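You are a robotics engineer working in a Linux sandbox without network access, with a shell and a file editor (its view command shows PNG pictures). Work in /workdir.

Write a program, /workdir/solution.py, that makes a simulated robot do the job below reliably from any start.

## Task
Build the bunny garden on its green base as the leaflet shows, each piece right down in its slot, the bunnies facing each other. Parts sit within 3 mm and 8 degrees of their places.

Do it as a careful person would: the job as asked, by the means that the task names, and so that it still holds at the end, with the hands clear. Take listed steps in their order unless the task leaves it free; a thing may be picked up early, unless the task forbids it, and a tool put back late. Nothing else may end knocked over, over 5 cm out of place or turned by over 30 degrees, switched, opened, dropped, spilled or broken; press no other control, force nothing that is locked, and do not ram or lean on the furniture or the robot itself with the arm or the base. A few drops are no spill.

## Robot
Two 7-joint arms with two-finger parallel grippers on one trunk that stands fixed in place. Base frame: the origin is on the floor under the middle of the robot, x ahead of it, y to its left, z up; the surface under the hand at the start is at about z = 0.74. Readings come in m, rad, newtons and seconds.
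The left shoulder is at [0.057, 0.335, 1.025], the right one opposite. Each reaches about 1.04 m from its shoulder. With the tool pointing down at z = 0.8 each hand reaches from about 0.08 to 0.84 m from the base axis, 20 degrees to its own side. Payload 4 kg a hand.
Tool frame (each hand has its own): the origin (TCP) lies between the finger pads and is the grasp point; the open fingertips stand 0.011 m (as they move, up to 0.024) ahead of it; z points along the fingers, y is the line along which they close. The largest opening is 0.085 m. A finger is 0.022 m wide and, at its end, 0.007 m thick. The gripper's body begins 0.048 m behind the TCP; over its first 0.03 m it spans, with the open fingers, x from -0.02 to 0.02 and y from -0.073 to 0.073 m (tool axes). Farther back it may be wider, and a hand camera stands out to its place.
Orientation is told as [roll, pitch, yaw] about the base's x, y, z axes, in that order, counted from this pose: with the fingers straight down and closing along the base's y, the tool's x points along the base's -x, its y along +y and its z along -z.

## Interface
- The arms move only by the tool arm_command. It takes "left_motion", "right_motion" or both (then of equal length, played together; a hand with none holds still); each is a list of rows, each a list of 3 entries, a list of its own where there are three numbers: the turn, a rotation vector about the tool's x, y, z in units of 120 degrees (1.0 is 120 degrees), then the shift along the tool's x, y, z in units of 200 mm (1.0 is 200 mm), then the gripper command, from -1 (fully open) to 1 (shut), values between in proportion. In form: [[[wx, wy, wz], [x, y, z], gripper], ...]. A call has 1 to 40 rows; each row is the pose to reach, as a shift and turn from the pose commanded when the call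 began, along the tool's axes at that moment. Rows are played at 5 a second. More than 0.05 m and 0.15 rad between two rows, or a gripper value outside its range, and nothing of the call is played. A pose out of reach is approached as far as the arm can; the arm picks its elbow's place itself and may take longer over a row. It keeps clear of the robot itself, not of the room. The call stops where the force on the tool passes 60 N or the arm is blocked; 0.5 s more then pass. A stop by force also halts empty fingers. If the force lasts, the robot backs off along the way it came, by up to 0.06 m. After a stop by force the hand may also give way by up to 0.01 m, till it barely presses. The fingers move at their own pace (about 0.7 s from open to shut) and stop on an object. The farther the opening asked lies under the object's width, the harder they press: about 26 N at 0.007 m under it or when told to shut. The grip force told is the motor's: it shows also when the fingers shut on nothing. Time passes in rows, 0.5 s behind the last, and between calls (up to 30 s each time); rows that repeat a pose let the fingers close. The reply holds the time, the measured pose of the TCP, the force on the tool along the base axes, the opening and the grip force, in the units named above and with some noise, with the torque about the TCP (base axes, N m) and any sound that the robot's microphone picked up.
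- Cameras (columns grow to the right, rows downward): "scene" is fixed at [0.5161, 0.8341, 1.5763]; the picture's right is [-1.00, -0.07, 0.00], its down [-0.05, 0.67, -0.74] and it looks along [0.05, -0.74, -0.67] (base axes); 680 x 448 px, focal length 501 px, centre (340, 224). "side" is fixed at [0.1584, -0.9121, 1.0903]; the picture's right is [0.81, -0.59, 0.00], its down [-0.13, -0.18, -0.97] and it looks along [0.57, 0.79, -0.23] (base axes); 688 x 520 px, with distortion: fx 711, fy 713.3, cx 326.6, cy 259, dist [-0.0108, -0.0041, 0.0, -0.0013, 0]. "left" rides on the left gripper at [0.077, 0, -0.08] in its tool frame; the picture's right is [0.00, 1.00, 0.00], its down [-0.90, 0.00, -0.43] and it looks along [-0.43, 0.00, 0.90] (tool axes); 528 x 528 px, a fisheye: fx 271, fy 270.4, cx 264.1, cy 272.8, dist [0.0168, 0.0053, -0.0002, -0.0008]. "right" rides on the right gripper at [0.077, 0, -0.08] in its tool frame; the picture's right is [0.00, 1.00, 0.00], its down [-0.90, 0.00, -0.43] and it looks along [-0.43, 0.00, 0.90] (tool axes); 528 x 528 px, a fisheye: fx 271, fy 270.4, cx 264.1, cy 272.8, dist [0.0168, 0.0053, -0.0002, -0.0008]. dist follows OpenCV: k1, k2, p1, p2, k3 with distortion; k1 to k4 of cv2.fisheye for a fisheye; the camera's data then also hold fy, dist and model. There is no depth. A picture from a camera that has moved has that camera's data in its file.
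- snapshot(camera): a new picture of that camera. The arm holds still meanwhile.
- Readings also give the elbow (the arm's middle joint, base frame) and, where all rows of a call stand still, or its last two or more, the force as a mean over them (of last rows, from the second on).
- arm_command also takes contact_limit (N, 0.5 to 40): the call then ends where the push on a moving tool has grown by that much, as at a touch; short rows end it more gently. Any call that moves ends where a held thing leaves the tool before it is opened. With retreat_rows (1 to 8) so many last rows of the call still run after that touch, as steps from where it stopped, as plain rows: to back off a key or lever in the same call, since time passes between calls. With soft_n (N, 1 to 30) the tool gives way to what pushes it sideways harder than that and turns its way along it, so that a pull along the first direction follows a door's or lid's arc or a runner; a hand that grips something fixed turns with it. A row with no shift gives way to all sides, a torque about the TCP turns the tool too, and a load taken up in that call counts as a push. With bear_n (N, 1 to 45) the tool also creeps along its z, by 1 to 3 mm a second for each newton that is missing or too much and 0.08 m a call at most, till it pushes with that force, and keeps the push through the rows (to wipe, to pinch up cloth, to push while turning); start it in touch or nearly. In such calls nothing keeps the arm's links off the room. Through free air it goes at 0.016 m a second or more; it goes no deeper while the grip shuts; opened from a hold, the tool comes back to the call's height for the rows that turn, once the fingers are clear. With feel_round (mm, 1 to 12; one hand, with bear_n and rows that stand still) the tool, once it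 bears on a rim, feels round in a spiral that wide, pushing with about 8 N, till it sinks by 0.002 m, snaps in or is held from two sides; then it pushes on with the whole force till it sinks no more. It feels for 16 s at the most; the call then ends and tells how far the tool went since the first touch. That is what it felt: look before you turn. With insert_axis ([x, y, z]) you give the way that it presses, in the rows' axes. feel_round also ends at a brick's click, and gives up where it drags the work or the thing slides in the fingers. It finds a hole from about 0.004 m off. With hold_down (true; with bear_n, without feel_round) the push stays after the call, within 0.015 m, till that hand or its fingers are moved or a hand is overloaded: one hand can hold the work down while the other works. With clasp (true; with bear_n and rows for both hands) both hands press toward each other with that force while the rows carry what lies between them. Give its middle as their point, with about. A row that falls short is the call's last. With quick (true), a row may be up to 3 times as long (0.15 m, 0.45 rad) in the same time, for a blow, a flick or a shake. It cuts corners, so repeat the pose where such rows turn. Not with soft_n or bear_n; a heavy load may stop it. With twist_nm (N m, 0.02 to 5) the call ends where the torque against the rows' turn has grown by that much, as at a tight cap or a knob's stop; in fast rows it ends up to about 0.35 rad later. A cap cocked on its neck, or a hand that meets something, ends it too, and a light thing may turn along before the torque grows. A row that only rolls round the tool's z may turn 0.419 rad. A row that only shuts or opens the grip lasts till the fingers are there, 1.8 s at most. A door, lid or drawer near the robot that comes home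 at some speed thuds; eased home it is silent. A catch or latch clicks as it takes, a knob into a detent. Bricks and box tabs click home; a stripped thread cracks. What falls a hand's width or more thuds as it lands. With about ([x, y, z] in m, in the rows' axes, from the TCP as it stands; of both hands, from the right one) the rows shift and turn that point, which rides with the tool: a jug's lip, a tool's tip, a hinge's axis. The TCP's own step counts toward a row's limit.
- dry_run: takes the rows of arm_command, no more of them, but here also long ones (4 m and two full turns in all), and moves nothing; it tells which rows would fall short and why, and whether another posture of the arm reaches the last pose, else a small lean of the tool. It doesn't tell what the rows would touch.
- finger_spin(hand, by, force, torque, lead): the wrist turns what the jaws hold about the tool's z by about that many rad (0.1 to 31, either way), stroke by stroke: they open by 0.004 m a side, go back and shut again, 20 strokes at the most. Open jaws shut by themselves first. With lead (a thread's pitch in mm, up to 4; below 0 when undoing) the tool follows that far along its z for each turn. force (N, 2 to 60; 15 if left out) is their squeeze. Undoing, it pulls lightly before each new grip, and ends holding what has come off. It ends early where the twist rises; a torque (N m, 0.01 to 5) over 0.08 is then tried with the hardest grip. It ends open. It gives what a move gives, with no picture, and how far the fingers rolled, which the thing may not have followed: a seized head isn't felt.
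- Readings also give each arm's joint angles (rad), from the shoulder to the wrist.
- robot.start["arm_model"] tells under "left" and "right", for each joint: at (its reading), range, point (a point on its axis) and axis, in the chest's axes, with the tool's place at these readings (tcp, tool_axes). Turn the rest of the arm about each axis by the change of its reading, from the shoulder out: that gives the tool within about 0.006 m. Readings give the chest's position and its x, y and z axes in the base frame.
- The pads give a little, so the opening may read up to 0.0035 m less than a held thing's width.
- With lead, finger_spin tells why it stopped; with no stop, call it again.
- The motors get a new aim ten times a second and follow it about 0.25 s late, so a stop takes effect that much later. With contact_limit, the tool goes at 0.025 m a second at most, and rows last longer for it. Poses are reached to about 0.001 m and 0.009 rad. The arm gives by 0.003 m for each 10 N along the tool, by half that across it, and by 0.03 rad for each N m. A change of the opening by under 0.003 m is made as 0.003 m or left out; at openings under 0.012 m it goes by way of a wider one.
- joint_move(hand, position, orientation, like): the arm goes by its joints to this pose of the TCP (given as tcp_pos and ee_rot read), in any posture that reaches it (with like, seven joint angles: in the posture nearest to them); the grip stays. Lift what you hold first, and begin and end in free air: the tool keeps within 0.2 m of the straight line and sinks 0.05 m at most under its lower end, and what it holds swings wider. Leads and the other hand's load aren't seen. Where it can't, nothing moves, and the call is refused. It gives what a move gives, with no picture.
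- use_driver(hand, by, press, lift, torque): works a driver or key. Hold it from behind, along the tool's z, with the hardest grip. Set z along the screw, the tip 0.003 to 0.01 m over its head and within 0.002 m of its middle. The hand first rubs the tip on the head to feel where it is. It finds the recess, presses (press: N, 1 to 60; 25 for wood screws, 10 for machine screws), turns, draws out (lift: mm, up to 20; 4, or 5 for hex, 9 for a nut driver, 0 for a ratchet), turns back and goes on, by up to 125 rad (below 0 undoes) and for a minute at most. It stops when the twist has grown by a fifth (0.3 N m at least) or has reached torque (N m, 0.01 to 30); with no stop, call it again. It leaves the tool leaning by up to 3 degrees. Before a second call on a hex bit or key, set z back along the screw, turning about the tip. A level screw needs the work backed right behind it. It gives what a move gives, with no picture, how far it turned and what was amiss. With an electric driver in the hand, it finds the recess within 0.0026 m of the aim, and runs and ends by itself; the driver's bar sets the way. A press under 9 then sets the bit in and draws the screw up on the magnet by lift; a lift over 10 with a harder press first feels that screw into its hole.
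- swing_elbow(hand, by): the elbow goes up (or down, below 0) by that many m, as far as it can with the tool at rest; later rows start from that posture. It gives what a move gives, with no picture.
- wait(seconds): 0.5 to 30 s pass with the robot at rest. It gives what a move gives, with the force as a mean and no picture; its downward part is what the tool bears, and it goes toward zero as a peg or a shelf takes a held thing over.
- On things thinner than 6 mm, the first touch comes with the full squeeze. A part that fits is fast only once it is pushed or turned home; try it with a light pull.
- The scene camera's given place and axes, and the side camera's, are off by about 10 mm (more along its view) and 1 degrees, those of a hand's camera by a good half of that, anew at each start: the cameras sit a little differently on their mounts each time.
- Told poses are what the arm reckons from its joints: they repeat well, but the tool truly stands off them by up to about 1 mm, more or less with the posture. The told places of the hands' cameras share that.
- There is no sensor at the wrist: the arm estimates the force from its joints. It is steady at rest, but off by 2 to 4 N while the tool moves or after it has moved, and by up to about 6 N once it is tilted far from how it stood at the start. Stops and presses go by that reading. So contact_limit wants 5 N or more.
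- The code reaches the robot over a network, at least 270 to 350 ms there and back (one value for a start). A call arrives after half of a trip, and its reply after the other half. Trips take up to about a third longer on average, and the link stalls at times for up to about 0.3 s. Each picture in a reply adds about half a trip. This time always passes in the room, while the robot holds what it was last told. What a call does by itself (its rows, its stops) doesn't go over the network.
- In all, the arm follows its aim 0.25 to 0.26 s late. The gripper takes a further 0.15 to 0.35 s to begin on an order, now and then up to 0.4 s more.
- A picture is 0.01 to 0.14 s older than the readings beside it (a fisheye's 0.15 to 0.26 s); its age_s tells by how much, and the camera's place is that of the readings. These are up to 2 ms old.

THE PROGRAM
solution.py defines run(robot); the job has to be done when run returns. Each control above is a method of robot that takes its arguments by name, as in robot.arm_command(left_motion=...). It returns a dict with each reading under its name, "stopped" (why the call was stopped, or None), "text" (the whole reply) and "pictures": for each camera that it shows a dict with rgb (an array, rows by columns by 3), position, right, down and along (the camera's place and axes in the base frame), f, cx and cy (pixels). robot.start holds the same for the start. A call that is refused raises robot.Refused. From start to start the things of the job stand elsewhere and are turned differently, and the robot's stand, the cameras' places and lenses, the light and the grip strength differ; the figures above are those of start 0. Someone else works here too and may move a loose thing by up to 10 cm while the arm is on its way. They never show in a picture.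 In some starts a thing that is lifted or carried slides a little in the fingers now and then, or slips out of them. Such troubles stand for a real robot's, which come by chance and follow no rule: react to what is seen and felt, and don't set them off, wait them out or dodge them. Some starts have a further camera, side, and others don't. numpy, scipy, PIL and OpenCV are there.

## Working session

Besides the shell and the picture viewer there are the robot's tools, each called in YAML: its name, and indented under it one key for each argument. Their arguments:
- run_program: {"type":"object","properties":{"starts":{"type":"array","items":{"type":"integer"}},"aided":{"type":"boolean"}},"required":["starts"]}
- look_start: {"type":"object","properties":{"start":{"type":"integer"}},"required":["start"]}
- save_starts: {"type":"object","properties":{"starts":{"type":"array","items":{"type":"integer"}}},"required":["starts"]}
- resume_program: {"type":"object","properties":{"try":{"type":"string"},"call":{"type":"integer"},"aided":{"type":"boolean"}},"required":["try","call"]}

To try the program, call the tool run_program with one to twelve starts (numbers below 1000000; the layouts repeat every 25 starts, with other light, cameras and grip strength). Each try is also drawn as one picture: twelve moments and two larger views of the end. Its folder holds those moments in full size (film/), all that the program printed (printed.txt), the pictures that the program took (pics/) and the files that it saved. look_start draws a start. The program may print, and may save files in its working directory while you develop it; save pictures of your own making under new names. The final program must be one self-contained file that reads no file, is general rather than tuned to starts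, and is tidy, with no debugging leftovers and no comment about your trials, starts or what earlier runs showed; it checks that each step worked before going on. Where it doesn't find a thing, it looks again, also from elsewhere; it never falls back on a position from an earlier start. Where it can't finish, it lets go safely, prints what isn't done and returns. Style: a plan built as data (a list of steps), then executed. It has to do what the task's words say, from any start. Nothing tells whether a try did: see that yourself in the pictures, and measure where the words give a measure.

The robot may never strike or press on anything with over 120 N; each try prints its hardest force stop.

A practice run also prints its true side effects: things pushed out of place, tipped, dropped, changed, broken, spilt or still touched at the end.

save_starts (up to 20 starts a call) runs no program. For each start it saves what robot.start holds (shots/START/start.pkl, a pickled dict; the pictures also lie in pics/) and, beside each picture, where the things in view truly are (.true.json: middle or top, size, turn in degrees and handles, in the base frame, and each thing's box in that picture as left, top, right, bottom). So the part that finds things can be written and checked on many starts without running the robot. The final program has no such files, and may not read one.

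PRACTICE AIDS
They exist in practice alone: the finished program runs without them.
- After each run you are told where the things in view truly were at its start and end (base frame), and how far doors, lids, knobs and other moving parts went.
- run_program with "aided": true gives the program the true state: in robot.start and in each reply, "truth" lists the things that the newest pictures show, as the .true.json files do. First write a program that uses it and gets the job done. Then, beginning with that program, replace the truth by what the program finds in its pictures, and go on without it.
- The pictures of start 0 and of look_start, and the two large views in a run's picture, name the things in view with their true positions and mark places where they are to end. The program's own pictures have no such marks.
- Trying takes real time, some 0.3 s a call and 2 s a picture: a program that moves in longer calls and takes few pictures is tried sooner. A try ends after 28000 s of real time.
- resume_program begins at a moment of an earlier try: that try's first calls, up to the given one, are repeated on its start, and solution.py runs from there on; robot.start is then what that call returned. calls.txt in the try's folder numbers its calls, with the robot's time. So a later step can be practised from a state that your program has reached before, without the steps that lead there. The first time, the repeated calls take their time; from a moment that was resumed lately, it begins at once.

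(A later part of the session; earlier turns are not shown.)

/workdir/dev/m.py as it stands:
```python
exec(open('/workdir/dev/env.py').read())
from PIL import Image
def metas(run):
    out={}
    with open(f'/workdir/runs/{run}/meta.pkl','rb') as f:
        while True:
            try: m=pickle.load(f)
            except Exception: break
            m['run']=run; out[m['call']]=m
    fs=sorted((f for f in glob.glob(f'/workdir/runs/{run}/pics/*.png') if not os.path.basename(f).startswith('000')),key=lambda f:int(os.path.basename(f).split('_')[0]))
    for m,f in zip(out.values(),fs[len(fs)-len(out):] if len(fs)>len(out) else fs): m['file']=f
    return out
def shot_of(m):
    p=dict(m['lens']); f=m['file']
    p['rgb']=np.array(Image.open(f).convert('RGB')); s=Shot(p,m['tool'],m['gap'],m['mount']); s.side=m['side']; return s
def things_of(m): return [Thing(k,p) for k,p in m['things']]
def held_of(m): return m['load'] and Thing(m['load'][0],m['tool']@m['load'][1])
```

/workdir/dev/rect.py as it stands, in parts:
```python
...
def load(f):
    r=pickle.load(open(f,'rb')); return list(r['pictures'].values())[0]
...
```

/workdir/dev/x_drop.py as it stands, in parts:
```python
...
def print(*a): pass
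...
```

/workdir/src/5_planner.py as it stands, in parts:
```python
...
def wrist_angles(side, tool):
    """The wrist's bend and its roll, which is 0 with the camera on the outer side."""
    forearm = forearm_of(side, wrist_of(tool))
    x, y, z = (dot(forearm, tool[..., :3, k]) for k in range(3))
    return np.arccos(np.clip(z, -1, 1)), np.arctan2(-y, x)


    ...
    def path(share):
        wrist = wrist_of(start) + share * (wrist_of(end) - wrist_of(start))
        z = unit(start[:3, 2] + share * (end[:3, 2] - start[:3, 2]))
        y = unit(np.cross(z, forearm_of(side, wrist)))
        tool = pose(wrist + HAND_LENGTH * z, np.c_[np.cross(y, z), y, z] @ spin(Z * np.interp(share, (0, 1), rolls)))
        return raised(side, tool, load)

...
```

run_program:
  starts: [32,35,45,49,31,39,25,36]
  aided: true

```text
start 32: the program ran to its end; ended at 1754 s after 848 calls; force stops 0; side effects: none; picture: runs/020_start32/film.png
truly, at the start (base frame, m): garden base middle [0.629, 0.022, 0.75], turned -2.0 degrees; picket fence middle [0.603, 0.385, 0.771], turned -96.0 degrees; picket fence middle [0.647, 0.381, 0.771], turned -96.0 degrees; picket fence middle [0.69, 0.376, 0.771], turned -96.0 degrees; picket fence middle [0.734, 0.372, 0.771], turned -96.0 degrees; hutch door wall middle [0.589, 0.252, 0.782], turned -96.0 degrees; hutch window wall middle [0.633, 0.248, 0.782], turned -96.0 degrees; hutch roof middle [0.677, -0.294, 0.776], turned -93.0 degrees; green tree half middle [0.677, 0.243, 0.799], turned -96.0 degrees; pink tree half middle [0.721, 0.238, 0.799], turned -96.0 degrees; wooden carrot middle [0.577, -0.117, 0.769], turned 47.0 degrees; wooden carrot middle [0.518, -0.128, 0.769], turned -86.0 degrees;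 wooden carrot middle [0.685, -0.367, 0.769], turned -110.0 degrees; wooden carrot middle [0.508, -0.191, 0.769], turned 60.0 degrees; black garden bunny middle [0.612, -0.167, 0.775], turned -96.0 degrees; beige garden bunny middle [0.682, -0.139, 0.775], turned 68.0 degrees
truly, at the end (base frame, m): garden base middle [0.629, 0.022, 0.75], turned -2.0 degrees; picket fence middle [0.577, 0.1, 0.779], turned 178.0 degrees; picket fence middle [0.688, 0.095, 0.779], turned -2.0 degrees; picket fence middle [0.513, 0.039, 0.779], turned 88.0 degrees; picket fence middle [0.745, 0.028, 0.779], turned 87.0 degrees; hutch door wall middle [0.571, 0.026, 0.79], turned -3.0 degrees; hutch window wall middle [0.573, 0.072, 0.79], turned 177.0 degrees; hutch roof middle [0.572, 0.049, 0.822], turned -3.0 degrees; green tree half middle [0.692, 0.045, 0.807], turned 177.0 degrees; pink tree half middle [0.692, 0.045, 0.807], turned -92.0 degrees; wooden carrot middle [0.635, -0.042, 0.779], turned -150.0 degrees; wooden carrot middle [0.602, -0.041, 0.78], turned 16.0 degrees; wooden carrot middle [0.569, -0.04, 0.78], turned -31.0 degrees; wooden carrot middle [0.536, -0.038, 0.78], turned 14.0 degrees; black garden bunny middle [0.578, -0.005, 0.776], turned 177.0 degrees; beige garden bunny middle [0.695, -0.035, 0.776], turned -3.0 degrees
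door wall: the beige bunny is not where it was
green tree: a hand met something on its way down
pink tree: the roof is not where it was
black bunny: the black bunny turned in the fingers
laying a piece down: the black bunny turned in the fingers
beige bunny: the carrot is not where it was
beige bunny: no beige bunny was found
beige bunny: the beige bunny slipped out of the fingers
carrot 2: the carrot does not go into its slot
The bunny garden is built.

start 35: the program ran to its end; ended at 1192 s after 584 calls; force stops 0; side effects: none; picture: runs/020_start35/film.png
truly, at the start (base frame, m): garden base middle [0.63, 0.129, 0.75], turned -167.0 degrees; picket fence middle [0.561, 0.453, 0.771], turned -90.0 degrees; picket fence middle [0.605, 0.453, 0.771], turned -90.0 degrees; picket fence middle [0.649, 0.453, 0.771], turned -90.0 degrees; picket fence middle [0.693, 0.453, 0.771], turned -90.0 degrees; hutch door wall middle [0.561, 0.319, 0.782], turned -90.0 degrees; hutch window wall middle [0.605, 0.319, 0.782], turned -90.0 degrees; hutch roof middle [0.739, -0.255, 0.771], turned -51.0 degrees; green tree half middle [0.649, 0.318, 0.799], turned -90.0 degrees; pink tree half middle [0.693, 0.318, 0.799], turned -90.0 degrees; wooden carrot middle [0.669, -0.044, 0.769], turned 136.0 degrees; wooden carrot middle [0.766, -0.064, 0.769], turned -72.0 degrees; wooden carrot middle [0.558, -0.202, 0.769], turned 102.0 degrees; wooden carrot middle [0.585, -0.292, 0.769], turned -83.0 degrees; black garden bunny middle [0.65, -0.14, 0.775], turned 86.0 degrees; beige garden bunny middle [0.709, -0.161, 0.775], turned -91.0 degrees
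truly, at the end (base frame, m): garden base middle [0.63, 0.129, 0.75], turned -167.0 degrees; picket fence middle [0.701, 0.068, 0.779], turned 13.0 degrees; picket fence middle [0.593, 0.043, 0.779], turned 13.0 degrees; picket fence middle [0.746, 0.144, 0.779], turned -77.0 degrees; picket fence middle [0.519, 0.092, 0.779], turned -77.0 degrees; hutch door wall middle [0.686, 0.14, 0.79], turned 13.0 degrees; hutch window wall middle [0.697, 0.095, 0.79], turned -167.0 degrees; hutch roof middle [0.692, 0.117, 0.822], turned 13.0 degrees; green tree half middle [0.575, 0.09, 0.807], turned 13.0 degrees; pink tree half middle [0.575, 0.09, 0.807], turned -77.0 degrees; wooden carrot middle [0.638, 0.197, 0.779], turned 119.0 degrees; wooden carrot middle [0.703, 0.212, 0.78], turned -136.0 degrees; wooden carrot middle [0.67, 0.205, 0.78], turned -158.0 degrees; wooden carrot middle [0.607, 0.19, 0.78], turned -180.0 degrees; black garden bunny middle [0.672, 0.169, 0.776], turned 13.0 degrees; beige garden bunny middle [0.551, 0.167, 0.776], turned -167.0 degrees
The bunny garden is built.

start 45: the program ran to its end; ended at 1376 s after 598 calls; force stops 0; side effects: none; picture: runs/020_start45/film.png
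truly, at the start (base frame, m): garden base middle [0.678, -0.061, 0.75], turned 155.0 degrees; picket fence middle [0.665, 0.284, 0.771], turned -92.0 degrees; picket fence middle [0.709, 0.282, 0.771], turned -92.0 degrees; picket fence middle [0.753, 0.281, 0.771], turned -92.0 degrees; picket fence middle [0.797, 0.279, 0.771], turned -92.0 degrees; hutch door wall middle [0.66, 0.15, 0.782], turned -92.0 degrees; hutch window wall middle [0.704, 0.149, 0.782], turned -92.0 degrees; hutch roof middle [0.773, -0.355, 0.776], turned -50.0 degrees; green tree half middle [0.748, 0.147, 0.799], turned -92.0 degrees; pink tree half middle [0.792, 0.145, 0.799], turned -92.0 degrees; wooden carrot middle [0.589, -0.294, 0.769], turned -49.0 degrees; wooden carrot middle [0.626, -0.304, 0.772], turned -93.0 degrees; wooden carrot middle [0.58, -0.339, 0.769], turned 54.0 degrees; wooden carrot middle [0.708, -0.458, 0.769], turned 52.0 degrees; black garden bunny middle [0.621, -0.232, 0.775], turned -32.0 degrees; beige garden bunny middle [0.734, -0.241, 0.775], turned 30.0 degrees
truly, at the end (base frame, m): garden base middle [0.642, -0.059, 0.75], turned 156.0 degrees; picket fence middle [0.663, -0.151, 0.779], turned -24.0 degrees; picket fence middle [0.562, -0.107, 0.779], turned -24.0 degrees; picket fence middle [0.744, -0.117, 0.779], turned 66.0 degrees; picket fence middle [0.531, -0.023, 0.779], turned -114.0 degrees; hutch door wall middle [0.695, -0.084, 0.79], turned -23.0 degrees; hutch window wall middle [0.676, -0.127, 0.79], turned 157.0 degrees; hutch roof middle [0.685, -0.105, 0.822], turned -23.0 degrees; green tree half middle [0.576, -0.058, 0.807], turned -24.0 degrees; pink tree half middle [0.575, -0.058, 0.807], turned -114.0 degrees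; wooden carrot middle [0.66, 0.003, 0.78], turned 110.0 degrees; wooden carrot middle [0.69, -0.01, 0.779], turned -101.0 degrees; wooden carrot middle [0.72, -0.023, 0.78], turned -112.0 degrees; wooden carrot middle [0.751, -0.036, 0.78], turned 172.0 degrees; black garden bunny middle [0.699, -0.053, 0.776], turned -24.0 degrees; beige garden bunny middle [0.602, 0.017, 0.776], turned 156.0 degrees
The bunny garden is built.

start 49: the program ran to its end; ended at 1209 s after 588 calls; force stops 0; side effects: none; picture: runs/020_start49/film.png
truly, at the start (base frame, m): garden base middle [0.634, 0.067, 0.75], turned -91.0 degrees; picket fence middle [0.573, 0.399, 0.771], turned -89.0 degrees; picket fence middle [0.617, 0.4, 0.771], turned -89.0 degrees; picket fence middle [0.661, 0.4, 0.771], turned -89.0 degrees; picket fence middle [0.705, 0.401, 0.771], turned -89.0 degrees; hutch door wall middle [0.576, 0.265, 0.782], turned -89.0 degrees; hutch window wall middle [0.62, 0.266, 0.782], turned -89.0 degrees; hutch roof middle [0.706, -0.305, 0.771], turned -97.0 degrees; green tree half middle [0.664, 0.266, 0.799], turned -89.0 degrees; pink tree half middle [0.708, 0.267, 0.799], turned -89.0 degrees; wooden carrot middle [0.526, -0.191, 0.769], turned -161.0 degrees; wooden carrot middle [0.524, -0.096, 0.769], turned -39.0 degrees; wooden carrot middle [0.568, -0.245, 0.772], turned -90.0 degrees; wooden carrot middle [0.568, -0.295, 0.772], turned -90.0 degrees; black garden bunny middle [0.619, -0.221, 0.775], turned 137.0 degrees; beige garden bunny middle [0.708, -0.076, 0.76], turned -174.0 degrees
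truly, at the end (base frame, m): garden base middle [0.633, 0.067, 0.75], turned -91.0 degrees; picket fence middle [0.71, 0.12, 0.779], turned -91.0 degrees; picket fence middle [0.708, 0.01, 0.779], turned 89.0 degrees; picket fence middle [0.646, 0.183, 0.779], turned -1.0 degrees; picket fence middle [0.643, -0.049, 0.779], turned -1.0 degrees; hutch door wall middle [0.636, 0.125, 0.79], turned -91.0 degrees; hutch window wall middle [0.682, 0.124, 0.79], turned -91.0 degrees; hutch roof middle [0.66, 0.124, 0.822], turned -91.0 degrees; green tree half middle [0.658, 0.004, 0.807], turned -91.0 degrees; pink tree half middle [0.658, 0.004, 0.807], turned -1.0 degrees; wooden carrot middle [0.57, 0.157, 0.78], turned -11.0 degrees; wooden carrot middle [0.57, 0.124, 0.78], turned -46.0 degrees; wooden carrot middle [0.569, 0.058, 0.78], turned -88.0 degrees; wooden carrot middle [0.569, 0.091, 0.78], turned -134.0 degrees; black garden bunny middle [0.605, 0.117, 0.776], turned 90.0 degrees; beige garden bunny middle [0.578, 0.0, 0.776], turned -91.0 degrees
roof: the roof slipped out of the fingers
The bunny garden is built.

start 31: the program ran to its end; ended at 1440 s after 788 calls; force stops 0; side effects: gd fence1 is still touched; picture: runs/020_start31/film.png
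truly, at the start (base frame, m): garden base middle [0.64, -0.073, 0.75], turned 172.0 degrees; picket fence middle [0.627, 0.262, 0.771], turned -94.0 degrees; picket fence middle [0.671, 0.259, 0.771], turned -94.0 degrees; picket fence middle [0.714, 0.257, 0.771], turned -94.0 degrees; picket fence middle [0.758, 0.254, 0.771], turned -94.0 degrees; hutch door wall middle [0.618, 0.128, 0.782], turned -94.0 degrees; hutch window wall middle [0.662, 0.126, 0.782], turned -94.0 degrees; hutch roof middle [0.741, -0.437, 0.771], turned -90.0 degrees; green tree half middle [0.706, 0.123, 0.799], turned -94.0 degrees; pink tree half middle [0.75, 0.12, 0.799], turned -94.0 degrees; wooden carrot middle [0.535, -0.317, 0.769], turned 145.0 degrees; wooden carrot middle [0.753, -0.319, 0.769], turned 61.0 degrees; wooden carrot middle [0.569, -0.372, 0.772], turned -93.0 degrees; wooden carrot middle [0.525, -0.376, 0.769], turned 143.0 degrees; black garden bunny middle [0.612, -0.243, 0.775], turned 128.0 degrees; beige garden bunny middle [0.712, -0.195, 0.751], turned 175.0 degrees
truly, at the end (base frame, m): garden base middle [0.64, -0.072, 0.75], turned 172.0 degrees; picket fence middle [0.465, 0.469, 0.993], turned 0.0 degrees; picket fence middle [0.67, 0.259, 0.771], turned -93.0 degrees; picket fence middle [0.714, 0.257, 0.771], turned -93.0 degrees; picket fence middle [0.758, 0.254, 0.771], turned -93.0 degrees; hutch door wall middle [0.697, -0.083, 0.79], turned 172.0 degrees; hutch window wall middle [0.691, -0.128, 0.79], turned 172.0 degrees; hutch roof middle [0.694, -0.105, 0.822], turned -8.0 degrees; green tree half middle [0.576, -0.089, 0.807], turned -8.0 degrees; pink tree half middle [0.575, -0.09, 0.807], turned -97.0 degrees; wooden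 carrot middle [0.535, -0.317, 0.769], turned 145.0 degrees; wooden carrot middle [0.753, -0.319, 0.769], turned 61.0 degrees; wooden carrot middle [0.569, -0.372, 0.772], turned -93.0 degrees; wooden carrot middle [0.525, -0.376, 0.769], turned 143.0 degrees; black garden bunny middle [0.694, -0.051, 0.776], turned -8.0 degrees; beige garden bunny middle [0.58, -0.009, 0.776], turned 172.0 degrees
aying a piece down: an arm could not go its way
laying a piece down: an arm could not go its way
laying a piece down: an arm could not go its way
laying a piece down: an arm could not go its way
laying a piece down: an arm could not go its way
laying a piece down: an arm could not go its way
laying a piece down: an arm could not go its way
laying a piece down: an arm could not go its way
laying a piece down: an arm could not go its way
laying a piece down: an arm could not go its way
laying a piece down: an arm could not go its way
laying a piece down: an arm could not go its way
laying a piece down: an arm could not go its way
laying a piece down: an arm could not go its way
laying a piece down: an arm could not go its way
laying a piece down: an arm could not go its way
laying a piece down: an arm could not go its way
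laying a piece down: an arm could not go its way
laying a piece down: an arm could not go its way
laying a piece down: an arm could not go its way
laying a piece down: an arm could not go its way
laying a piece down: an arm could not go its way
laying a piece down: an arm could not go its way
laying a piece down: an arm could not go its way
laying a piece down: an arm could not go its way
laying a piece down: an arm could not go its way
laying a piece down: an arm could not go its way
laying a piece down: an arm could not go its way
laying a piece down: an arm could not go its way
laying a piece down: an arm could not go its way
laying a piece down: an arm could not go its way
laying a piece down: an arm could not go its way
laying a piece down: an arm could not go its way
laying a piece down: an arm could not go its way
laying a piece down: an arm could not go its way
laying a piece down: an arm could not go its way
laying a piece down: an arm could not go its way
laying a piece down: an arm could not go its way
laying a piece down: an arm could not go its way
laying a piece down: an arm could not go its way
laying a piece down: an arm could not go its way
laying a piece down: an arm could not go its way
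laying a piece down: an arm could not go its way
laying a piece down: an arm could not go its way
laying a piece down: an arm could not go its way
laying a piece down: an arm could not go its way
laying a piece down: an arm could not go its way
laying a piece down: an arm could not go its way
letting go: an arm could not go its way
Not done: back left fence, back right fence, left fence, right fence, carrot 1, carrot 2, carrot 3, carrot 4

start 39: the program ran to its end; ended at 1208 s after 569 calls; force stops 0; side effects: none; picture: runs/020_start39/film.png
truly, at the start (base frame, m): garden base middle [0.639, 0.084, 0.75], turned 168.0 degrees; picket fence middle [0.579, 0.423, 0.771], turned -86.0 degrees; picket fence middle [0.623, 0.426, 0.771], turned -86.0 degrees; picket fence middle [0.667, 0.43, 0.771], turned -86.0 degrees; picket fence middle [0.711, 0.433, 0.771], turned -86.0 degrees; hutch door wall middle [0.589, 0.289, 0.782], turned -86.0 degrees; hutch window wall middle [0.633, 0.293, 0.782], turned -86.0 degrees; hutch roof middle [0.765, -0.283, 0.772], turned -121.0 degrees; green tree half middle [0.677, 0.296, 0.799], turned -86.0 degrees; pink tree half middle [0.721, 0.299, 0.799], turned -86.0 degrees; wooden carrot middle [0.616, -0.068, 0.769], turned -63.0 degrees; wooden carrot middle [0.549, -0.194, 0.769], turned -20.0 degrees; wooden carrot middle [0.553, -0.151, 0.769], turned -104.0 degrees; wooden carrot middle [0.595, -0.264, 0.772], turned -88.0 degrees; black garden bunny middle [0.682, -0.147, 0.775], turned 173.0 degrees; beige garden bunny middle [0.742, -0.116, 0.775], turned 132.0 degrees
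truly, at the end (base frame, m): garden base middle [0.639, 0.084, 0.75], turned 168.0 degrees; picket fence middle [0.678, -0.002, 0.779], turned -12.0 degrees; picket fence middle [0.57, 0.021, 0.779], turned 168.0 degrees; picket fence middle [0.75, 0.049, 0.779], turned -102.0 degrees; picket fence middle [0.523, 0.097, 0.779], turned -102.0 degrees; hutch door wall middle [0.695, 0.07, 0.79], turned -12.0 degrees; hutch window wall middle [0.686, 0.026, 0.79], turned 168.0 degrees; hutch roof middle [0.69, 0.049, 0.822], turned -12.0 degrees; green tree half middle [0.573, 0.072, 0.807], turned -12.0 degrees; pink tree half middle [0.573, 0.072, 0.807], turned -102.0 degrees; wooden carrot middle [0.676, 0.142, 0.78], turned -22.0 degrees; wooden carrot middle [0.74, 0.129, 0.78], turned -12.0 degrees; wooden carrot middle [0.708, 0.135, 0.78], turned 20.0 degrees; wooden carrot middle [0.643, 0.149, 0.78], turned 178.0 degrees; black garden bunny middle [0.694, 0.103, 0.776], turned -12.0 degrees; beige garden bunny middle [0.583, 0.151, 0.776], turned 168.0 degrees
beige bunny: the beige bunny is not where it was
left fence: the pink tree is not where it was
The bunny garden is built.

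start 25: the program ran to its end; ended at 1008 s after 581 calls; force stops 0; side effects: gd fence1 is still touched; picture: runs/020_start25/film.png
truly, at the start (base frame, m): garden base middle [0.667, -0.07, 0.75], turned 170.0 degrees; picket fence middle [0.671, 0.241, 0.771], turned -92.0 degrees; picket fence middle [0.715, 0.239, 0.771], turned -92.0 degrees; picket fence middle [0.759, 0.237, 0.771], turned -92.0 degrees; picket fence middle [0.803, 0.236, 0.771], turned -92.0 degrees; hutch door wall middle [0.666, 0.107, 0.782], turned -92.0 degrees; hutch window wall middle [0.71, 0.105, 0.782], turned -92.0 degrees; hutch roof middle [0.778, -0.417, 0.776], turned 43.0 degrees; green tree half middle [0.754, 0.103, 0.799], turned -92.0 degrees; pink tree half middle [0.798, 0.101, 0.799], turned -92.0 degrees; wooden carrot middle [0.631, -0.29, 0.772], turned -96.0 degrees; wooden carrot middle [0.678, -0.489, 0.769], turned -9.0 degrees; wooden carrot middle [0.577, -0.434, 0.769], turned -82.0 degrees; wooden carrot middle [0.615, -0.439, 0.772], turned -96.0 degrees; black garden bunny middle [0.608, -0.329, 0.775], turned 156.0 degrees; beige garden bunny middle [0.776, -0.296, 0.775], turned -82.0 degrees
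truly, at the end (base frame, m): garden base middle [0.629, -0.072, 0.75], turned 171.0 degrees; picket fence middle [0.467, 0.47, 0.992], turned 0.0 degrees; picket fence middle [0.714, 0.24, 0.771], turned -92.0 degrees; picket fence middle [0.758, 0.238, 0.771], turned -92.0 degrees; picket fence middle [0.802, 0.236, 0.771], turned -92.0 degrees; hutch door wall middle [0.686, -0.083, 0.79], turned -10.0 degrees; hutch window wall middle [0.678, -0.129, 0.79], turned 170.0 degrees; hutch roof middle [0.682, -0.106, 0.822], turned 170.0 degrees; green tree half middle [0.565, -0.087, 0.807], turned -9.0 degrees; pink tree half middle [0.564, -0.088, 0.807], turned -99.0 degrees; wooden carrot middle [0.631, -0.29, 0.772], turned -96.0 degrees; wooden carrot middle [0.678, -0.489, 0.769], turned -9.0 degrees; wooden carrot middle [0.577, -0.434, 0.769], turned -82.0 degrees; wooden carrot middle [0.615, -0.439, 0.772], turned -96.0 degrees; black garden bunny middle [0.683, -0.051, 0.776], turned -9.0 degrees; beige garden bunny middle [0.571, -0.007, 0.776], turned 171.0 degrees
aying a piece down: an arm could not go its way
laying a piece down: an arm could not go its way
laying a piece down: an arm could not go its way
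laying a piece down: an arm could not go its way
laying a piece down: an arm could not go its way
laying a piece down: an arm could not go its way
laying a piece down: an arm could not go its way
laying a piece down: an arm could not go its way
laying a piece down: an arm could not go its way
laying a piece down: an arm could not go its way
laying a piece down: an arm could not go its way
laying a piece down: an arm could not go its way
laying a piece down: an arm could not go its way
laying a piece down: an arm could not go its way
laying a piece down: an arm could not go its way
laying a piece down: an arm could not go its way
laying a piece down: an arm could not go its way
laying a piece down: an arm could not go its way
laying a piece down: an arm could not go its way
laying a piece down: an arm could not go its way
laying a piece down: an arm could not go its way
laying a piece down: an arm could not go its way
laying a piece down: an arm could not go its way
laying a piece down: an arm could not go its way
laying a piece down: an arm could not go its way
laying a piece down: an arm could not go its way
laying a piece down: an arm could not go its way
laying a piece down: an arm could not go its way
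laying a piece down: an arm could not go its way
laying a piece down: an arm could not go its way
laying a piece down: an arm could not go its way
laying a piece down: an arm could not go its way
laying a piece down: an arm could not go its way
laying a piece down: an arm could not go its way
laying a piece down: an arm could not go its way
laying a piece down: an arm could not go its way
laying a piece down: an arm could not go its way
laying a piece down: an arm could not go its way
laying a piece down: an arm could not go its way
laying a piece down: an arm could not go its way
laying a piece down: an arm could not go its way
laying a piece down: an arm could not go its way
laying a piece down: an arm could not go its way
laying a piece down: an arm could not go its way
laying a piece down: an arm could not go its way
laying a piece down: an arm could not go its way
laying a piece down: an arm could not go its way
laying a piece down: an arm could not go its way
letting go: an arm could not go its way
Not done: back left fence, back right fence, left fence, right fence, carrot 1, carrot 2, carrot 3, carrot 4

start 36: the program ran to its end; ended at 1151 s after 558 calls; force stops 0; side effects: none; picture: runs/020_start36/film.png
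truly, at the start (base frame, m): garden base middle [0.748, -0.105, 0.75], turned -92.0 degrees; picket fence middle [0.641, 0.24, 0.771], turned -92.0 degrees; picket fence middle [0.685, 0.238, 0.771], turned -92.0 degrees; picket fence middle [0.729, 0.237, 0.771], turned -92.0 degrees; picket fence middle [0.772, 0.236, 0.771], turned -92.0 degrees; hutch door wall middle [0.637, 0.106, 0.782], turned -92.0 degrees; hutch window wall middle [0.681, 0.105, 0.782], turned -92.0 degrees; hutch roof middle [0.687, -0.49, 0.771], turned -68.0 degrees; green tree half middle [0.725, 0.103, 0.799], turned -92.0 degrees; pink tree half middle [0.769, 0.102, 0.799], turned -92.0 degrees; wooden carrot middle [0.606, -0.307, 0.772], turned -93.0 degrees; wooden carrot middle [0.603, -0.357, 0.772], turned -93.0 degrees; wooden carrot middle [0.781, -0.37, 0.769], turned 171.0 degrees; wooden carrot middle [0.564, -0.401, 0.769], turned -146.0 degrees; black garden bunny middle [0.697, -0.353, 0.775], turned 115.0 degrees; beige garden bunny middle [0.754, -0.286, 0.775], turned 68.0 degrees
truly, at the end (base frame, m): garden base middle [0.709, -0.104, 0.75], turned -102.0 degrees; picket fence middle [0.795, -0.066, 0.779], turned -102.0 degrees; picket fence middle [0.772, -0.173, 0.779], turned -102.0 degrees; picket fence middle [0.745, 0.007, 0.779], turned -12.0 degrees; picket fence middle [0.696, -0.219, 0.779], turned -12.0 degrees; hutch door wall middle [0.722, -0.048, 0.79], turned -102.0 degrees; hutch window wall middle [0.768, -0.057, 0.79], turned -102.0 degrees; hutch roof middle [0.746, -0.053, 0.822], turned -102.0 degrees; green tree half middle [0.721, -0.17, 0.807], turned -102.0 degrees; pink tree half middle [0.721, -0.17, 0.807], turned -12.0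 degrees; wooden carrot middle [0.651, -0.067, 0.78], turned -106.0 degrees; wooden carrot middle [0.644, -0.099, 0.78], turned 29.0 degrees; wooden carrot middle [0.665, -0.002, 0.78], turned 126.0 degrees; wooden carrot middle [0.658, -0.034, 0.78], turned 142.0 degrees; black garden bunny middle [0.691, -0.049, 0.776], turned 78.0 degrees; beige garden bunny middle [0.641, -0.159, 0.776], turned -102.0 degrees
The bunny garden is built.
```

```bash
cd /workdir; for r in 020_start31 020_start25; do n=$(grep -n "PICK fence" runs/$r/log.txt | head -1 | cut -d: -f1); sed -n "$n,$((n+16))p" runs/$r/log.txt | cut -c1-330; echo; done
```

```text
 519  1189 PICK fence left cost 4.9 w6 tip [-49.   0.  31.] lean 15 | pick 0.0 at [0.626 0.261 0.742] tilt 1 open 18 back q [1.  1.6] r 0.581 | drop 3.5 q [ 1.1 -0.9] r 0.681
 521  1192    doubt []
 523  1197    seen 0.77 191 [0.3 1.5 0. ] [-0.3 -0.7 -0. ] | vs truth [-0.6  0.6 -0.4] y-0 t1/0
 526  1203    grip 6.0 [ 0.3 -0.   0.5]
 527  1204 DROP back left fence 3.5 at [ 0.683 -0.156  0.75 ] tilt 0 open 15 back
 528  1211    ~ left ['left hand out of reach, approached as far as the arm can: row 28 (row 28: joint 7 at its end (1 is at the shoulder); short by 0.018 m and 0.105 rad)']
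 528  1211    ~ short left [-3.  33.3  3.4] 10.9 [1.08, 1.274, 1.728, 0.791, 1.677, -1.641, -3.058] [ 1.36 -0.75] 0.706
 530  1213    ~ left ['left hand out of reach, approached as far as the arm can: row 1 (row 1: joint 7 at its end (1 is at the shoulder); short by 0.017 m and 0.087 rad)']
 530  1213    ~ short left [-3.5 33.4  1.7] 11.0 [1.077, 1.288, 1.78, 0.787, 1.628, -1.669, -3.06] [ 1.37 -0.74] 0.708
 531  1214    ~ left ['left hand out of reach, approached as far as the arm can: row 1 (row 1: joint 7 at its end (1 is at the shoulder); short by 0.017 m and 0.087 rad)']
 531  1214    ~ short left [-3.5 33.4  1.6] 11.0 [1.077, 1.288, 1.78, 0.787, 1.628, -1.669, -3.06] [ 1.37 -0.74] 0.708
 531  1214 MISHAP back left fence an arm could not go its way
 532  1215    ~ left ['left hand out of reach, approached as far as the arm can: row 1 (row 1: joint 7 at its end (1 is at the shoulder); short by 0.008 m and 0.017 rad)']
 532  1215    ~ short left [74.8 88.5 52. ] 19.5 [1.086, 1.26, 1.731, 0.78, 1.688, -1.649, -3.058] [ 1.31 -1.1 ] 0.693
 533  1216    ~ left ['left hand out of reach, approached as far as the arm can: row 1 (row 1: joint 7 at its end (1 is at the shoulder); short by 0.038 m and 0.105 rad)']
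 533  1216    ~ short left [73.8 87.9  9. ] 19.5 [1.084, 1.283, 1.799, 0.782, 1.623, -1.681, -3.056] [ 1.42 -1.05] 0.704
 534  1217    ~ left ['left hand out of reach, approached as far as the arm can: row 1 (row 1: joint 7 at its end (1 is at the shoulder); short by 0.037 m and 0.105 rad)']

 317   729 PICK fence left cost 5.0 w6 tip [-49.   0.  31.] lean 15 | pick 0.0 at [0.672 0.24  0.742] tilt 1 open 19 back q [1.  1.6] r 0.619 | drop 3.6 q [ 1.  -0.9] r 0.669
 319   733    doubt []
 321   738    seen 0.81 223 [-1.7  1.4  0. ] [ 0.  -0.1 -0.2] | vs truth [-0.4 -0.2 -0.1] y-0 t1/0
 324   744    grip 6.1 [ 0.2 -0.2  0.1]
 325   746 DROP back left fence 3.6 at [ 0.672 -0.155  0.75 ] tilt 0 open 15 back
 326   753    ~ left ['left hand out of reach, approached as far as the arm can: row 27 (row 27: joint 7 at its end (1 is at the shoulder); short by 0.015 m and 0.07 rad)']
 326   753    ~ short left [ 4.1 31.8  3.3] 8.6 [1.103, 1.292, 1.773, 0.838, 1.639, -1.651, -3.054] [ 1.31 -0.76] 0.695
 328   755    ~ left ['left hand out of reach, approached as far as the arm can: row 1 (row 1: joint 7 at its end (1 is at the shoulder); short by 0.016 m and 0.07 rad)']
 328   755    ~ short left [ 4.4 31.9  1.4] 8.5 [1.098, 1.297, 1.805, 0.831, 1.611, -1.67, -3.058] [ 1.32 -0.76] 0.697
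 329   756    ~ left ['left hand out of reach, approached as far as the arm can: row 1 (row 1: joint 7 at its end (1 is at the shoulder); short by 0.016 m and 0.07 rad)']
 329   756    ~ short left [ 4.4 31.9  1.4] 8.5 [1.098, 1.297, 1.805, 0.831, 1.611, -1.67, -3.058] [ 1.32 -0.76] 0.697
 329   756 MISHAP back left fence an arm could not go its way
 330   757    ~ left ['left hand out of reach, approached as far as the arm can: row 1 (row 1: joint 7 at its end (1 is at the shoulder); short by 0.008 m and 0.017 rad)']
 330   757    ~ short left [ 94.1 108.8  81.7] 18.3 [1.103, 1.262, 1.735, 0.824, 1.682, -1.644, -3.056] [ 1.26 -1.17] 0.688
 331   758    ~ left ['left hand out of reach, approached as far as the arm can: row 1 (row 1: joint 7 at its end (1 is at the shoulder); short by 0.035 m and 0.07 rad)']
 331   758    ~ short left [ 93.5 107.8   8.2] 18.4 [1.101, 1.278, 1.784, 0.822, 1.637, -1.669, -3.058] [ 1.44 -1.09] 0.706
 332   760    ~ left ['left hand out of reach, approached as far as the arm can: row 1 (row 1: joint 7 at its end (1 is at the shoulder); short by 0.034 m and 0.07 rad)']
```

```bash
cd /workdir && cat > /tmp/v.py <<'E'
exec(open('/workdir/dev/m.py').read())
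for run in sorted(os.listdir('runs')):
    if not os.path.exists(f'runs/{run}/meta.pkl') or run<'014': continue
    M=metas(run); last={}
    for c,m in M.items():
        if 'q' not in m: break
        s=m['side']; q=np.array(m['q']); 
        if q[5]<0 and (s not in last or last[s][1][5]>0): print(run,s,last.get(s),c,q,np.round(wrist_angles(s,m['tool']),2),m['tool'][:3,3].round(2))
        last[s]=(c,q,np.round(wrist_angles(s,m['tool']),2),m['tool'][:3,3].round(2))
E
python3 /tmp/v.py; python3 - <<'E'
import pickle
s=pickle.load(open('/workdir/shots/0/start.pkl','rb'))
for k,v in s['arm_model']['left'].items(): print(k,v)
E
```

```text
014_start9 left (43, array([ 0.88 ,  0.688, -0.199,  1.269,  0.621,  0.911,  0.857]), array([1.  , 0.72]), array([ 0.51, -0.17,  0.97])) 56 [ 1.262  0.606  0.885  2.173  0.211 -0.122 -0.853] [ 0.78 -2.25] [0.56 0.12 0.9 ]
014_start9 right (91, array([ 1.059,  1.047,  0.82 ,  0.922, -0.45 ,  0.93 , -0.513]), array([1.03, 1.12]), array([0.68, 0.12, 0.91])) 112 [ 1.112  0.522  0.546  2.138 -0.332 -0.185  0.93 ] [0.67 1.13] [ 0.54 -0.04  0.91]
014_start9 right (181, array([-0.024,  1.016,  0.159,  0.972, -0.937,  1.395,  1.979]), array([ 1.23, -1.77]), array([ 0.7 , -0.17,  0.9 ])) 198 [ 1.449  0.688  0.922  2.03   1.038 -0.141  0.424] [0.72 0.01] [0.54 0.01 0.91]
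015_start0 right (85, array([ 1.176,  0.74 ,  0.916,  1.861, -0.368,  0.147, -0.424]), array([0.82, 2.02]), array([ 0.64, -0.12,  0.92])) 88 [ 1.042  0.911  0.693  1.92  -0.415 -0.126 -0.464] [0.83 2.38] [ 0.64 -0.12  0.81]
015_start0 left (497, array([ 0.002,  1.279,  0.15 ,  0.321, -0.897,  1.562, -0.093]), array([ 1.5 , -0.16]), array([0.78, 0.13, 0.91])) 514 [ 1.574  0.668  1.115  2.217  0.918 -0.279  2.67 ] [0.74 1.95] [0.5  0.03 0.91]
015_start11 left (71, array([ 0.834,  0.661, -0.169,  1.74 ,  1.354,  0.737,  2.176]), array([0.95, 2.14]), array([ 0.55, -0.05,  0.91])) 87 [ 1.1    0.668  0.579  1.868  0.038 -0.037 -0.536] [ 0.63 -1.97] [ 0.6  -0.01  0.9 ]
015_start11 left (395, array([ 1.047,  1.063,  0.6  ,  0.771, -0.269,  0.942, -0.52 ]), array([ 1.03, -0.95]), array([ 0.65, -0.21,  0.91])) 414 [ 1.564  0.665  1.131  2.236  0.911 -0.309  2.697] [0.73 1.94] [0.5  0.04 0.91]
015_start2 right (108, array([ 0.733,  1.025,  0.382,  0.7  , -0.161,  1.213, -0.609]), array([1.27, 0.88]), array([0.69, 0.05, 0.91])) 126 [ 1.487  0.649  0.977  2.128  0.574 -0.002 -0.312] [0.87 1.19] [ 0.53 -0.07  0.91]
015_start20 left (193, array([ 0.29 ,  0.93 , -0.421,  0.944,  0.063,  1.276,  1.421]), array([1.28, 1.42]), array([ 0.59, -0.02,  0.91])) 212 [ 1.878  0.627  1.018  2.199  0.696 -0.157  0.742] [ 0.78 -0.16] [ 0.38 -0.09  0.91]
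015_start20 left (418, array([1.351, 0.592, 0.641, 1.922, 0.504, 0.014, 2.129]), array([0.65, 1.21]), array([ 0.51, -0.09,  0.93])) 421 [ 1.386  0.871  0.719  1.979  0.354 -0.272  2.129] [0.71 0.81] [ 0.52 -0.09  0.82]
015_start23 left (348, array([1.522, 0.586, 0.848, 2.053, 1.194, 0.023, 1.293]), array([0.78, 1.04]), array([ 0.5 , -0.03,  0.93])) 351 [ 1.635  1.047  1.119  2.11   0.86  -0.415  1.339] [0.85 0.66] [ 0.5  -0.03  0.82]
016_start2 right (14, array([ 0.393,  0.501,  0.421,  1.513, -0.237,  0.915, -1.141]), array([0.97, 1.69]), array([ 0.62, -0.27,  0.97])) 44 [ 1.468  0.642  0.901  2.077  0.817 -0.113  0.656] [0.73 0.04] [0.52 0.01 0.91]
016_start23 right (329, array([1.307, 0.923, 0.236, 1.147, 0.66 , 0.892, 1.578]), array([ 1.16, -1.35]), array([0.49, 0.24, 0.91])) 347 [ 1.265  0.599  0.721  2.059  0.18  -0.103  1.386] [0.69 0.01] [ 0.55 -0.01  0.91]
016_start23 right (464, array([1.604, 0.597, 0.365, 1.911, 1.107, 0.536, 0.07 ]), array([1.03, 0.13]), array([0.36, 0.14, 0.91])) 488 [ 1.272  0.599  0.733  2.059  0.264 -0.099  1.306] [0.69 0.  ] [ 0.55 -0.01  0.91]
016_start23 right (656, array([1.639, 0.93 , 0.752, 1.513, 0.497, 0.548, 1.52 ]), array([ 1.16, -1.  ]), array([0.48, 0.18, 0.9 ])) 689 [ 1.206  0.567  0.651  2.072 -0.103 -0.112  1.695] [0.67 0.02] [ 0.55 -0.02  0.91]
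017_start10 left (1137, array([ 1.365,  1.281,  0.754,  0.721, -0.164,  1.283, -1.616]), array([ 1.43, -2.01]), array([ 0.48, -0.22,  0.8 ])) 1145 [ 0.408  0.778  0.883  2.169  1.222 -1.424  2.524] [ 0.57 -0.24] [0.59 0.2  0.92]
017_start10 right (1132, array([-0.236,  1.087,  0.243,  0.798, -0.688,  1.922,  0.401]), array([ 1.81, -0.17]), array([ 0.59, -0.35,  0.91])) 1150 [ 1.606  0.668  0.899  2.04   0.991 -0.192  2.639] [ 0.66 -2.1 ] [0.46 0.1  0.91]
017_start6 left (580, array([ 0.297,  0.838, -0.255,  1.162, -0.276,  1.037,  1.403]), array([1.02, 1.29]), array([ 0.58, -0.05,  0.91])) 619 [ 1.545  0.663  1.105  2.229  0.962 -0.483  2.841] [0.58 1.97] [ 0.48 -0.01  0.91]
017_start7 right (417, array([-0.12 ,  0.698, -0.021,  1.323,  0.035,  0.951,  1.374]), array([ 1. , -1.1]), array([ 0.66, -0.4 ,  0.91])) 457 [ 1.414  0.628  0.86   2.073  0.698 -0.11  -0.251] [0.72 1.09] [0.53 0.   0.91]
017_start7 left (810, array([ 0.7  ,  0.768,  0.426,  1.232, -0.375,  1.044, -1.147]), array([ 1.04, -1.64]), array([0.61, 0.03, 0.91])) 826 [ 1.388  0.613  0.845  2.089  0.62  -0.124  0.911] [ 0.7  -0.04] [0.53 0.01 0.91]
017_start7 left (1046, array([ 0.705,  0.836,  0.054,  1.044, -0.031,  1.094,  1.426]), array([1.13, 1.18]), array([ 0.58, -0.08,  0.91])) 1062 [ 1.614  0.6    0.953  2.196  0.286 -0.105  0.096] [ 0.81 -1.21] [0.47 0.   0.91]
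017_start8 left (243, array([-0.654,  1.079,  0.099,  0.857, -0.923,  1.742, -0.012]), array([ 1.6 , -0.17]), array([0.63, 0.5 , 0.94])) 256 [ 1.3    0.616  0.738  2.063  0.148 -0.117 -0.705] [ 0.7  -2.15] [0.54 0.01 0.91]
017_start8 left (786, array([ 0.75 ,  0.637,  0.414,  1.485, -0.34 ,  0.908, -1.129]), array([ 0.92, -1.71]), array([0.56, 0.05, 0.91])) 788 [ 1.651  0.806  0.798  1.847 -0.522 -0.066 -0.246] [ 0.82 -2.19] [ 0.46 -0.19  0.9 ]
017_start8 left (1060, array([ 0.522,  0.326,  0.353,  1.669, -0.077,  0.904, -1.384]), array([ 0.98, -1.88]), array([0.55, 0.22, 1.  ])) 1076 [ 1.288  0.609  0.724  2.075  0.059 -0.129 -0.613] [ 0.7  -2.17] [0.54 0.01 0.9 ]
018_start1 right (337, array([0.78 , 0.473, 0.216, 1.997, 1.091, 0.351, 1.456]), array([ 0.76, -1.22]), array([ 0.56, -0.12,  0.91])) 340 [ 1.283  0.958  1.004  2.1    1.1   -0.319  1.145] [ 0.76 -0.75] [ 0.56 -0.12  0.8 ]
018_start12 left (244, array([-0.246,  0.92 , -0.236,  1.176, -0.555,  1.386,  1.058]), array([1.34, 0.96]), array([0.6 , 0.2 , 0.91])) 261 [ 1.501  0.682  1.196  2.279  0.925 -0.428  2.759] [0.69 1.92] [0.52 0.08 0.91]
018_start13 left (431, array([ 0.077,  1.319,  0.271,  0.248, -1.042,  1.628, -0.358]), array([ 1.56, -0.42]), array([0.76, 0.08, 0.91])) 448 [ 0.792  0.463 -0.155  2.162 -0.531 -0.302  1.504] [ 0.49 -1.11] [ 0.42 -0.09  0.91]
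018_start13 left (484, array([ 0.309,  0.995,  0.318,  1.005, -1.044,  1.461, -0.08 ]), array([ 1.23, -0.33]), array([0.63, 0.01, 0.91])) 500 [ 1.478  0.6    0.665  2.014 -0.012 -0.08   0.545] [ 0.67 -1.02] [ 0.46 -0.11  0.91]
018_start14 right (447, array([ 0.953,  0.866, -0.024,  2.3  ,  2.19 ,  0.918, -0.024]), array([ 1.19, -0.18]), array([ 0.48, -0.07,  0.79])) 461 [-0.133  1.002  0.4    1.15   2.351 -1.888 -0.454] [ 1.66 -2.33] [ 0.52 -0.31  0.91]
018_start15 left (79, array([ 0.86 ,  0.798, -0.106,  1.445,  1.141,  0.805,  1.321]), array([1.  , 1.24]), array([ 0.61, -0.08,  0.9 ])) 110 [ 1.546  0.639  0.942  2.115  0.74  -0.106 -0.353] [ 0.77 -1.14] [ 0.5  -0.01  0.91]
018_start6 right (68, array([0.766, 0.585, 0.302, 1.806, 1.164, 0.344, 1.389]), array([ 0.79, -1.21]), array([ 0.66, -0.12,  0.93])) 71 [ 1.166  1.025  1.002  1.888  1.155 -0.255  1.045] [ 0.78 -0.86] [ 0.66 -0.12  0.83]
018_start6 left (172, array([ 0.374,  0.871, -0.335,  1.038,  0.028,  1.145,  1.119]), array([1.15, 1.07]), array([ 0.58, -0.05,  0.91])) 191 [ 1.531  0.648  1.091  2.231  0.946 -0.473  2.868] [0.57 1.97] [ 0.49 -0.01  0.91]
018_start8 left (133, array([ 0.518,  0.967,  0.028,  0.785, -0.045,  1.14 ,  0.079]), array([ 1.17, -0.1 ]), array([ 0.7 , -0.03,  0.91])) 151 [ 1.285  0.607  0.723  2.061  0.127 -0.115 -0.675] [ 0.69 -2.14] [0.54 0.01 0.91]
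018_start8 left (407, array([ 1.021,  0.773,  0.525,  1.272, -0.12 ,  1.173,  1.559]), array([1.29, 1.06]), array([0.52, 0.  , 0.91])) 436 [ 1.21   0.675  0.632  1.881 -1.009 -0.023  0.443] [ 0.68 -2.  ] [ 0.58 -0.03  0.9 ]
019_start16 right (14, array([ 0.391,  0.503,  0.421,  1.513, -0.239,  0.915, -1.143]), array([0.96, 1.69]), array([ 0.62, -0.27,  0.97])) 54 [ 1.508  0.627  0.972  2.164  0.74  -0.178  0.756] [0.73 0.1 ] [ 0.51 -0.02  0.91]
019_start16 right (325, array([ 0.288,  1.084, -0.042,  0.84 ,  0.213,  1.215,  1.881]), array([ 1.27, -1.74]), array([ 0.71, -0.18,  0.81])) 331 [ 0.819  0.892  0.944  2.241  0.541 -0.456  1.862] [ 0.81 -0.6 ] [ 0.59 -0.35  0.82]
019_start17 right (83, array([ 0.955,  1.14 ,  0.213,  0.771,  0.106,  1.36 , -0.531]), array([1.44, 0.75]), array([0.53, 0.11, 0.8 ])) 90 [ 1.592  1.401  1.576  2.012  0.632 -0.948  1.998] [ 0.88 -1.25] [0.6  0.09 0.93]
019_start17 right (230, array([-0.284,  0.771, -0.387,  1.562, -0.733,  0.782,  0.81 ]), array([ 0.74, -0.74]), array([ 0.63, -0.15,  0.91])) 245 [ 1.482  0.627  0.965  2.183  0.634 -0.206 -0.169] [0.73 1.19] [ 0.51 -0.03  0.91]
019_start18 left (366, array([1.18 , 0.976, 0.089, 1.026, 0.469, 0.433, 0.321]), array([ 0.6 , -0.02]), array([ 0.48, -0.4 ,  0.91])) 382 [ 1.47   0.661  0.915  2.059  0.995 -0.309  2.749] [0.57 2.11] [ 0.5  -0.07  0.91]
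019_start18 left (704, array([ 1.288,  0.705,  0.405,  1.682,  0.935,  0.337, -0.565]), array([ 0.82, -0.87]), array([ 0.52, -0.15,  0.91])) 720 [ 1.51   0.667  0.997  2.117  1.004 -0.368  2.752] [0.57 2.08] [ 0.5  -0.05  0.91]
019_start19 left (699, array([ 1.094,  0.99 ,  0.688,  1.319, -0.126,  0.88 , -1.433]), array([ 1.13, -2.11]), array([0.59, 0.02, 0.82])) 706 [ 1.309  1.304  1.384  2.262  0.565 -1.274  1.758] [0.91 0.43] [0.59 0.05 0.87]
019_start21 right (14, array([ 0.393,  0.497,  0.424,  1.52 , -0.239,  0.902, -1.14 ]), array([0.95, 1.7 ]), array([ 0.62, -0.27,  0.97])) 43 [ 1.691  0.688  1.068  2.143  1.112 -0.14   0.255] [0.81 0.13] [0.47 0.02 0.91]
019_start22 right (14, array([ 0.394,  0.503,  0.426,  1.515, -0.236,  0.911, -1.148]), array([0.96, 1.7 ]), array([ 0.62, -0.27,  0.97])) 54 [ 1.48   0.653  0.939  2.101  0.817 -0.143  0.656] [0.74 0.07] [ 0.52 -0.    0.91]
019_start22 right (605, array([0.771, 0.274, 0.248, 2.225, 0.497, 0.171, 1.325]), array([ 0.52, -0.54]), array([ 0.46, -0.13,  0.91])) 638 [ 1.096  0.628  0.592  1.915  0.133 -0.042  0.436] [0.62 0.92] [ 0.6  -0.    0.91]
019_start22 left (646, array([ 0.098,  1.292,  0.407,  0.302, -1.119,  1.639, -1.607]), array([ 1.55, -1.69]), array([0.76, 0.09, 0.91])) 664 [ 1.157  0.674  0.607  1.866 -0.281 -0.019 -0.246] [ 0.65 -1.97] [ 0.59 -0.03  0.91]
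019_start22 right (803, array([ 1.442,  0.815,  0.969,  2.016, -2.613,  0.274, -1.264]), array([ 0.79, -0.82]), array([0.57, 0.03, 0.9 ])) 807 [ 0.962  0.901  0.874  1.71  -2.646 -0.162 -1.45 ] [ 0.96 -0.98] [ 0.72 -0.23  0.91]
020_start25 right (84, array([ 1.117,  0.813,  0.813,  1.908, -0.585,  0.01 , -0.241]), array([0.82, 2.19]), array([ 0.64, -0.12,  0.87])) 87 [ 1.019  0.895  0.661  1.911 -0.588 -0.119 -0.269] [0.82 2.35] [ 0.64 -0.12  0.81]
020_start25 left (196, array([ 0.372,  0.799, -0.087,  1.218, -0.44 ,  1.045,  1.517]), array([1.  , 1.31]), array([ 0.57, -0.04,  0.91])) 214 [ 1.588  0.667  1.152  2.265  0.935 -0.513  2.861] [0.6  1.92] [ 0.47 -0.01  0.91]
020_start31 right (65, array([1.042, 0.798, 0.744, 1.869, 1.059, 0.014, 1.304]), array([ 0.78, -0.99]), array([ 0.65, -0.12,  0.87])) 68 [ 1.145  0.99   0.932  1.899  0.937 -0.185  1.274] [ 0.81 -0.82] [ 0.65 -0.12  0.83]
020_start31 left (186, array([ 0.393,  0.867, -0.284,  1.033, -0.03 ,  1.154,  1.141]), array([1.16, 1.06]), array([ 0.58, -0.05,  0.91])) 204 [ 1.529  0.644  1.082  2.231  0.941 -0.464  2.869] [0.58 1.97] [ 0.48 -0.01  0.91]
020_start31 left (434, array([ 1.281,  0.478,  0.253,  2.128,  2.028,  0.307, -0.426]), array([ 0.74, -0.1 ]), array([ 0.41, -0.09,  0.91])) 497 [ 1.695  1.955  2.562  2.115  1.503 -1.831 -0.892] [ 1.07 -0.31] [ 0.41 -0.01  0.91]
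020_start32 right (184, array([ 0.609,  0.981, -0.005,  0.761,  0.175,  1.197, -0.698]), array([1.25, 0.84]), array([0.68, 0.05, 0.91])) 211 [ 1.45   0.644  0.904  2.08   0.782 -0.126 -0.344] [0.73 1.09] [0.53 0.   0.91]
020_start32 right (515, array([ 1.314,  0.506, -0.117,  2.066,  1.227,  0.901, -1.335]), array([1.17, 1.43]), array([0.34, 0.04, 0.91])) 531 [ 1.265  0.665  0.836  1.995  0.995 -0.176  2.676] [ 0.63 -2.15] [ 0.58 -0.02  0.91]
020_start35 right (451, array([ 0.225,  1.045, -0.019,  0.874, -0.827,  1.154, -0.431]), array([1.06, 0.58]), array([0.7 , 0.04, 0.91])) 467 [ 1.375  0.691  0.728  1.874  1.218 -0.147  2.496] [ 0.57 -2.28] [0.52 0.12 0.91]
020_start36 left (71, array([ 0.822,  0.665, -0.18 ,  1.735,  1.349,  0.737,  2.183]), array([0.94, 2.14]), array([ 0.55, -0.05,  0.91])) 86 [ 1.101  0.672  0.581  1.864  0.033 -0.024 -0.527] [ 0.63 -1.95] [ 0.6  -0.01  0.9 ]
020_start36 left (395, array([ 1.047,  1.087,  0.66 ,  0.728, -0.342,  0.993, -0.497]), array([ 1.06, -0.92]), array([ 0.65, -0.21,  0.91])) 413 [ 1.566  0.668  1.119  2.238  0.874 -0.297  2.724] [0.74 1.93] [0.5  0.04 0.91]
020_start49 right (130, array([ 0.845,  1.056,  0.4  ,  0.634, -0.178,  1.272, -0.656]), array([1.31, 0.91]), array([0.65, 0.12, 0.91])) 147 [ 1.435  0.538  0.852  2.243  0.093 -0.187  0.407] [0.75 1.22] [ 0.49 -0.04  0.91]
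at [-0.50632, 0.09983, 0.19373, 1.72107, -0.01868, 1.32244, -2.43805]
range [[-3.05433, 3.05433], [-2.19911, 2.19911], [-3.05433, 3.05433], [0.03491, 2.53073], [-3.05433, 3.05433], [-2.04204, 2.04204], [-3.05433, 3.05433]]
point [[0.06, 0.33, -0.1284], [0.0574, 0.3347, 0.0], [0.0726, 0.3504, 0.2093], [0.0951, 0.3557, 0.4185], [0.2532, 0.4816, 0.3672], [0.3315, 0.548, 0.3412], [0.3316, 0.548, 0.1737]]
axis [[0.0, 0.0, -1.0], [-0.485, 0.8745, 0.0], [0.0871, 0.0483, 0.995], [-0.6435, 0.7652, 0.0192], [0.7389, 0.6275, -0.2457], [-0.6471, 0.7624, 0.0011], [-0.0006, 0.001, -1.0]]
slides [False, False, False, False, False, False, False]
tcp [0.3315, 0.5481, 0.0317]
tool_axes [[-1.0, -0.0002, 0.0006], [-0.0002, 1.0, 0.001], [-0.0006, 0.001, -1.0]]
```

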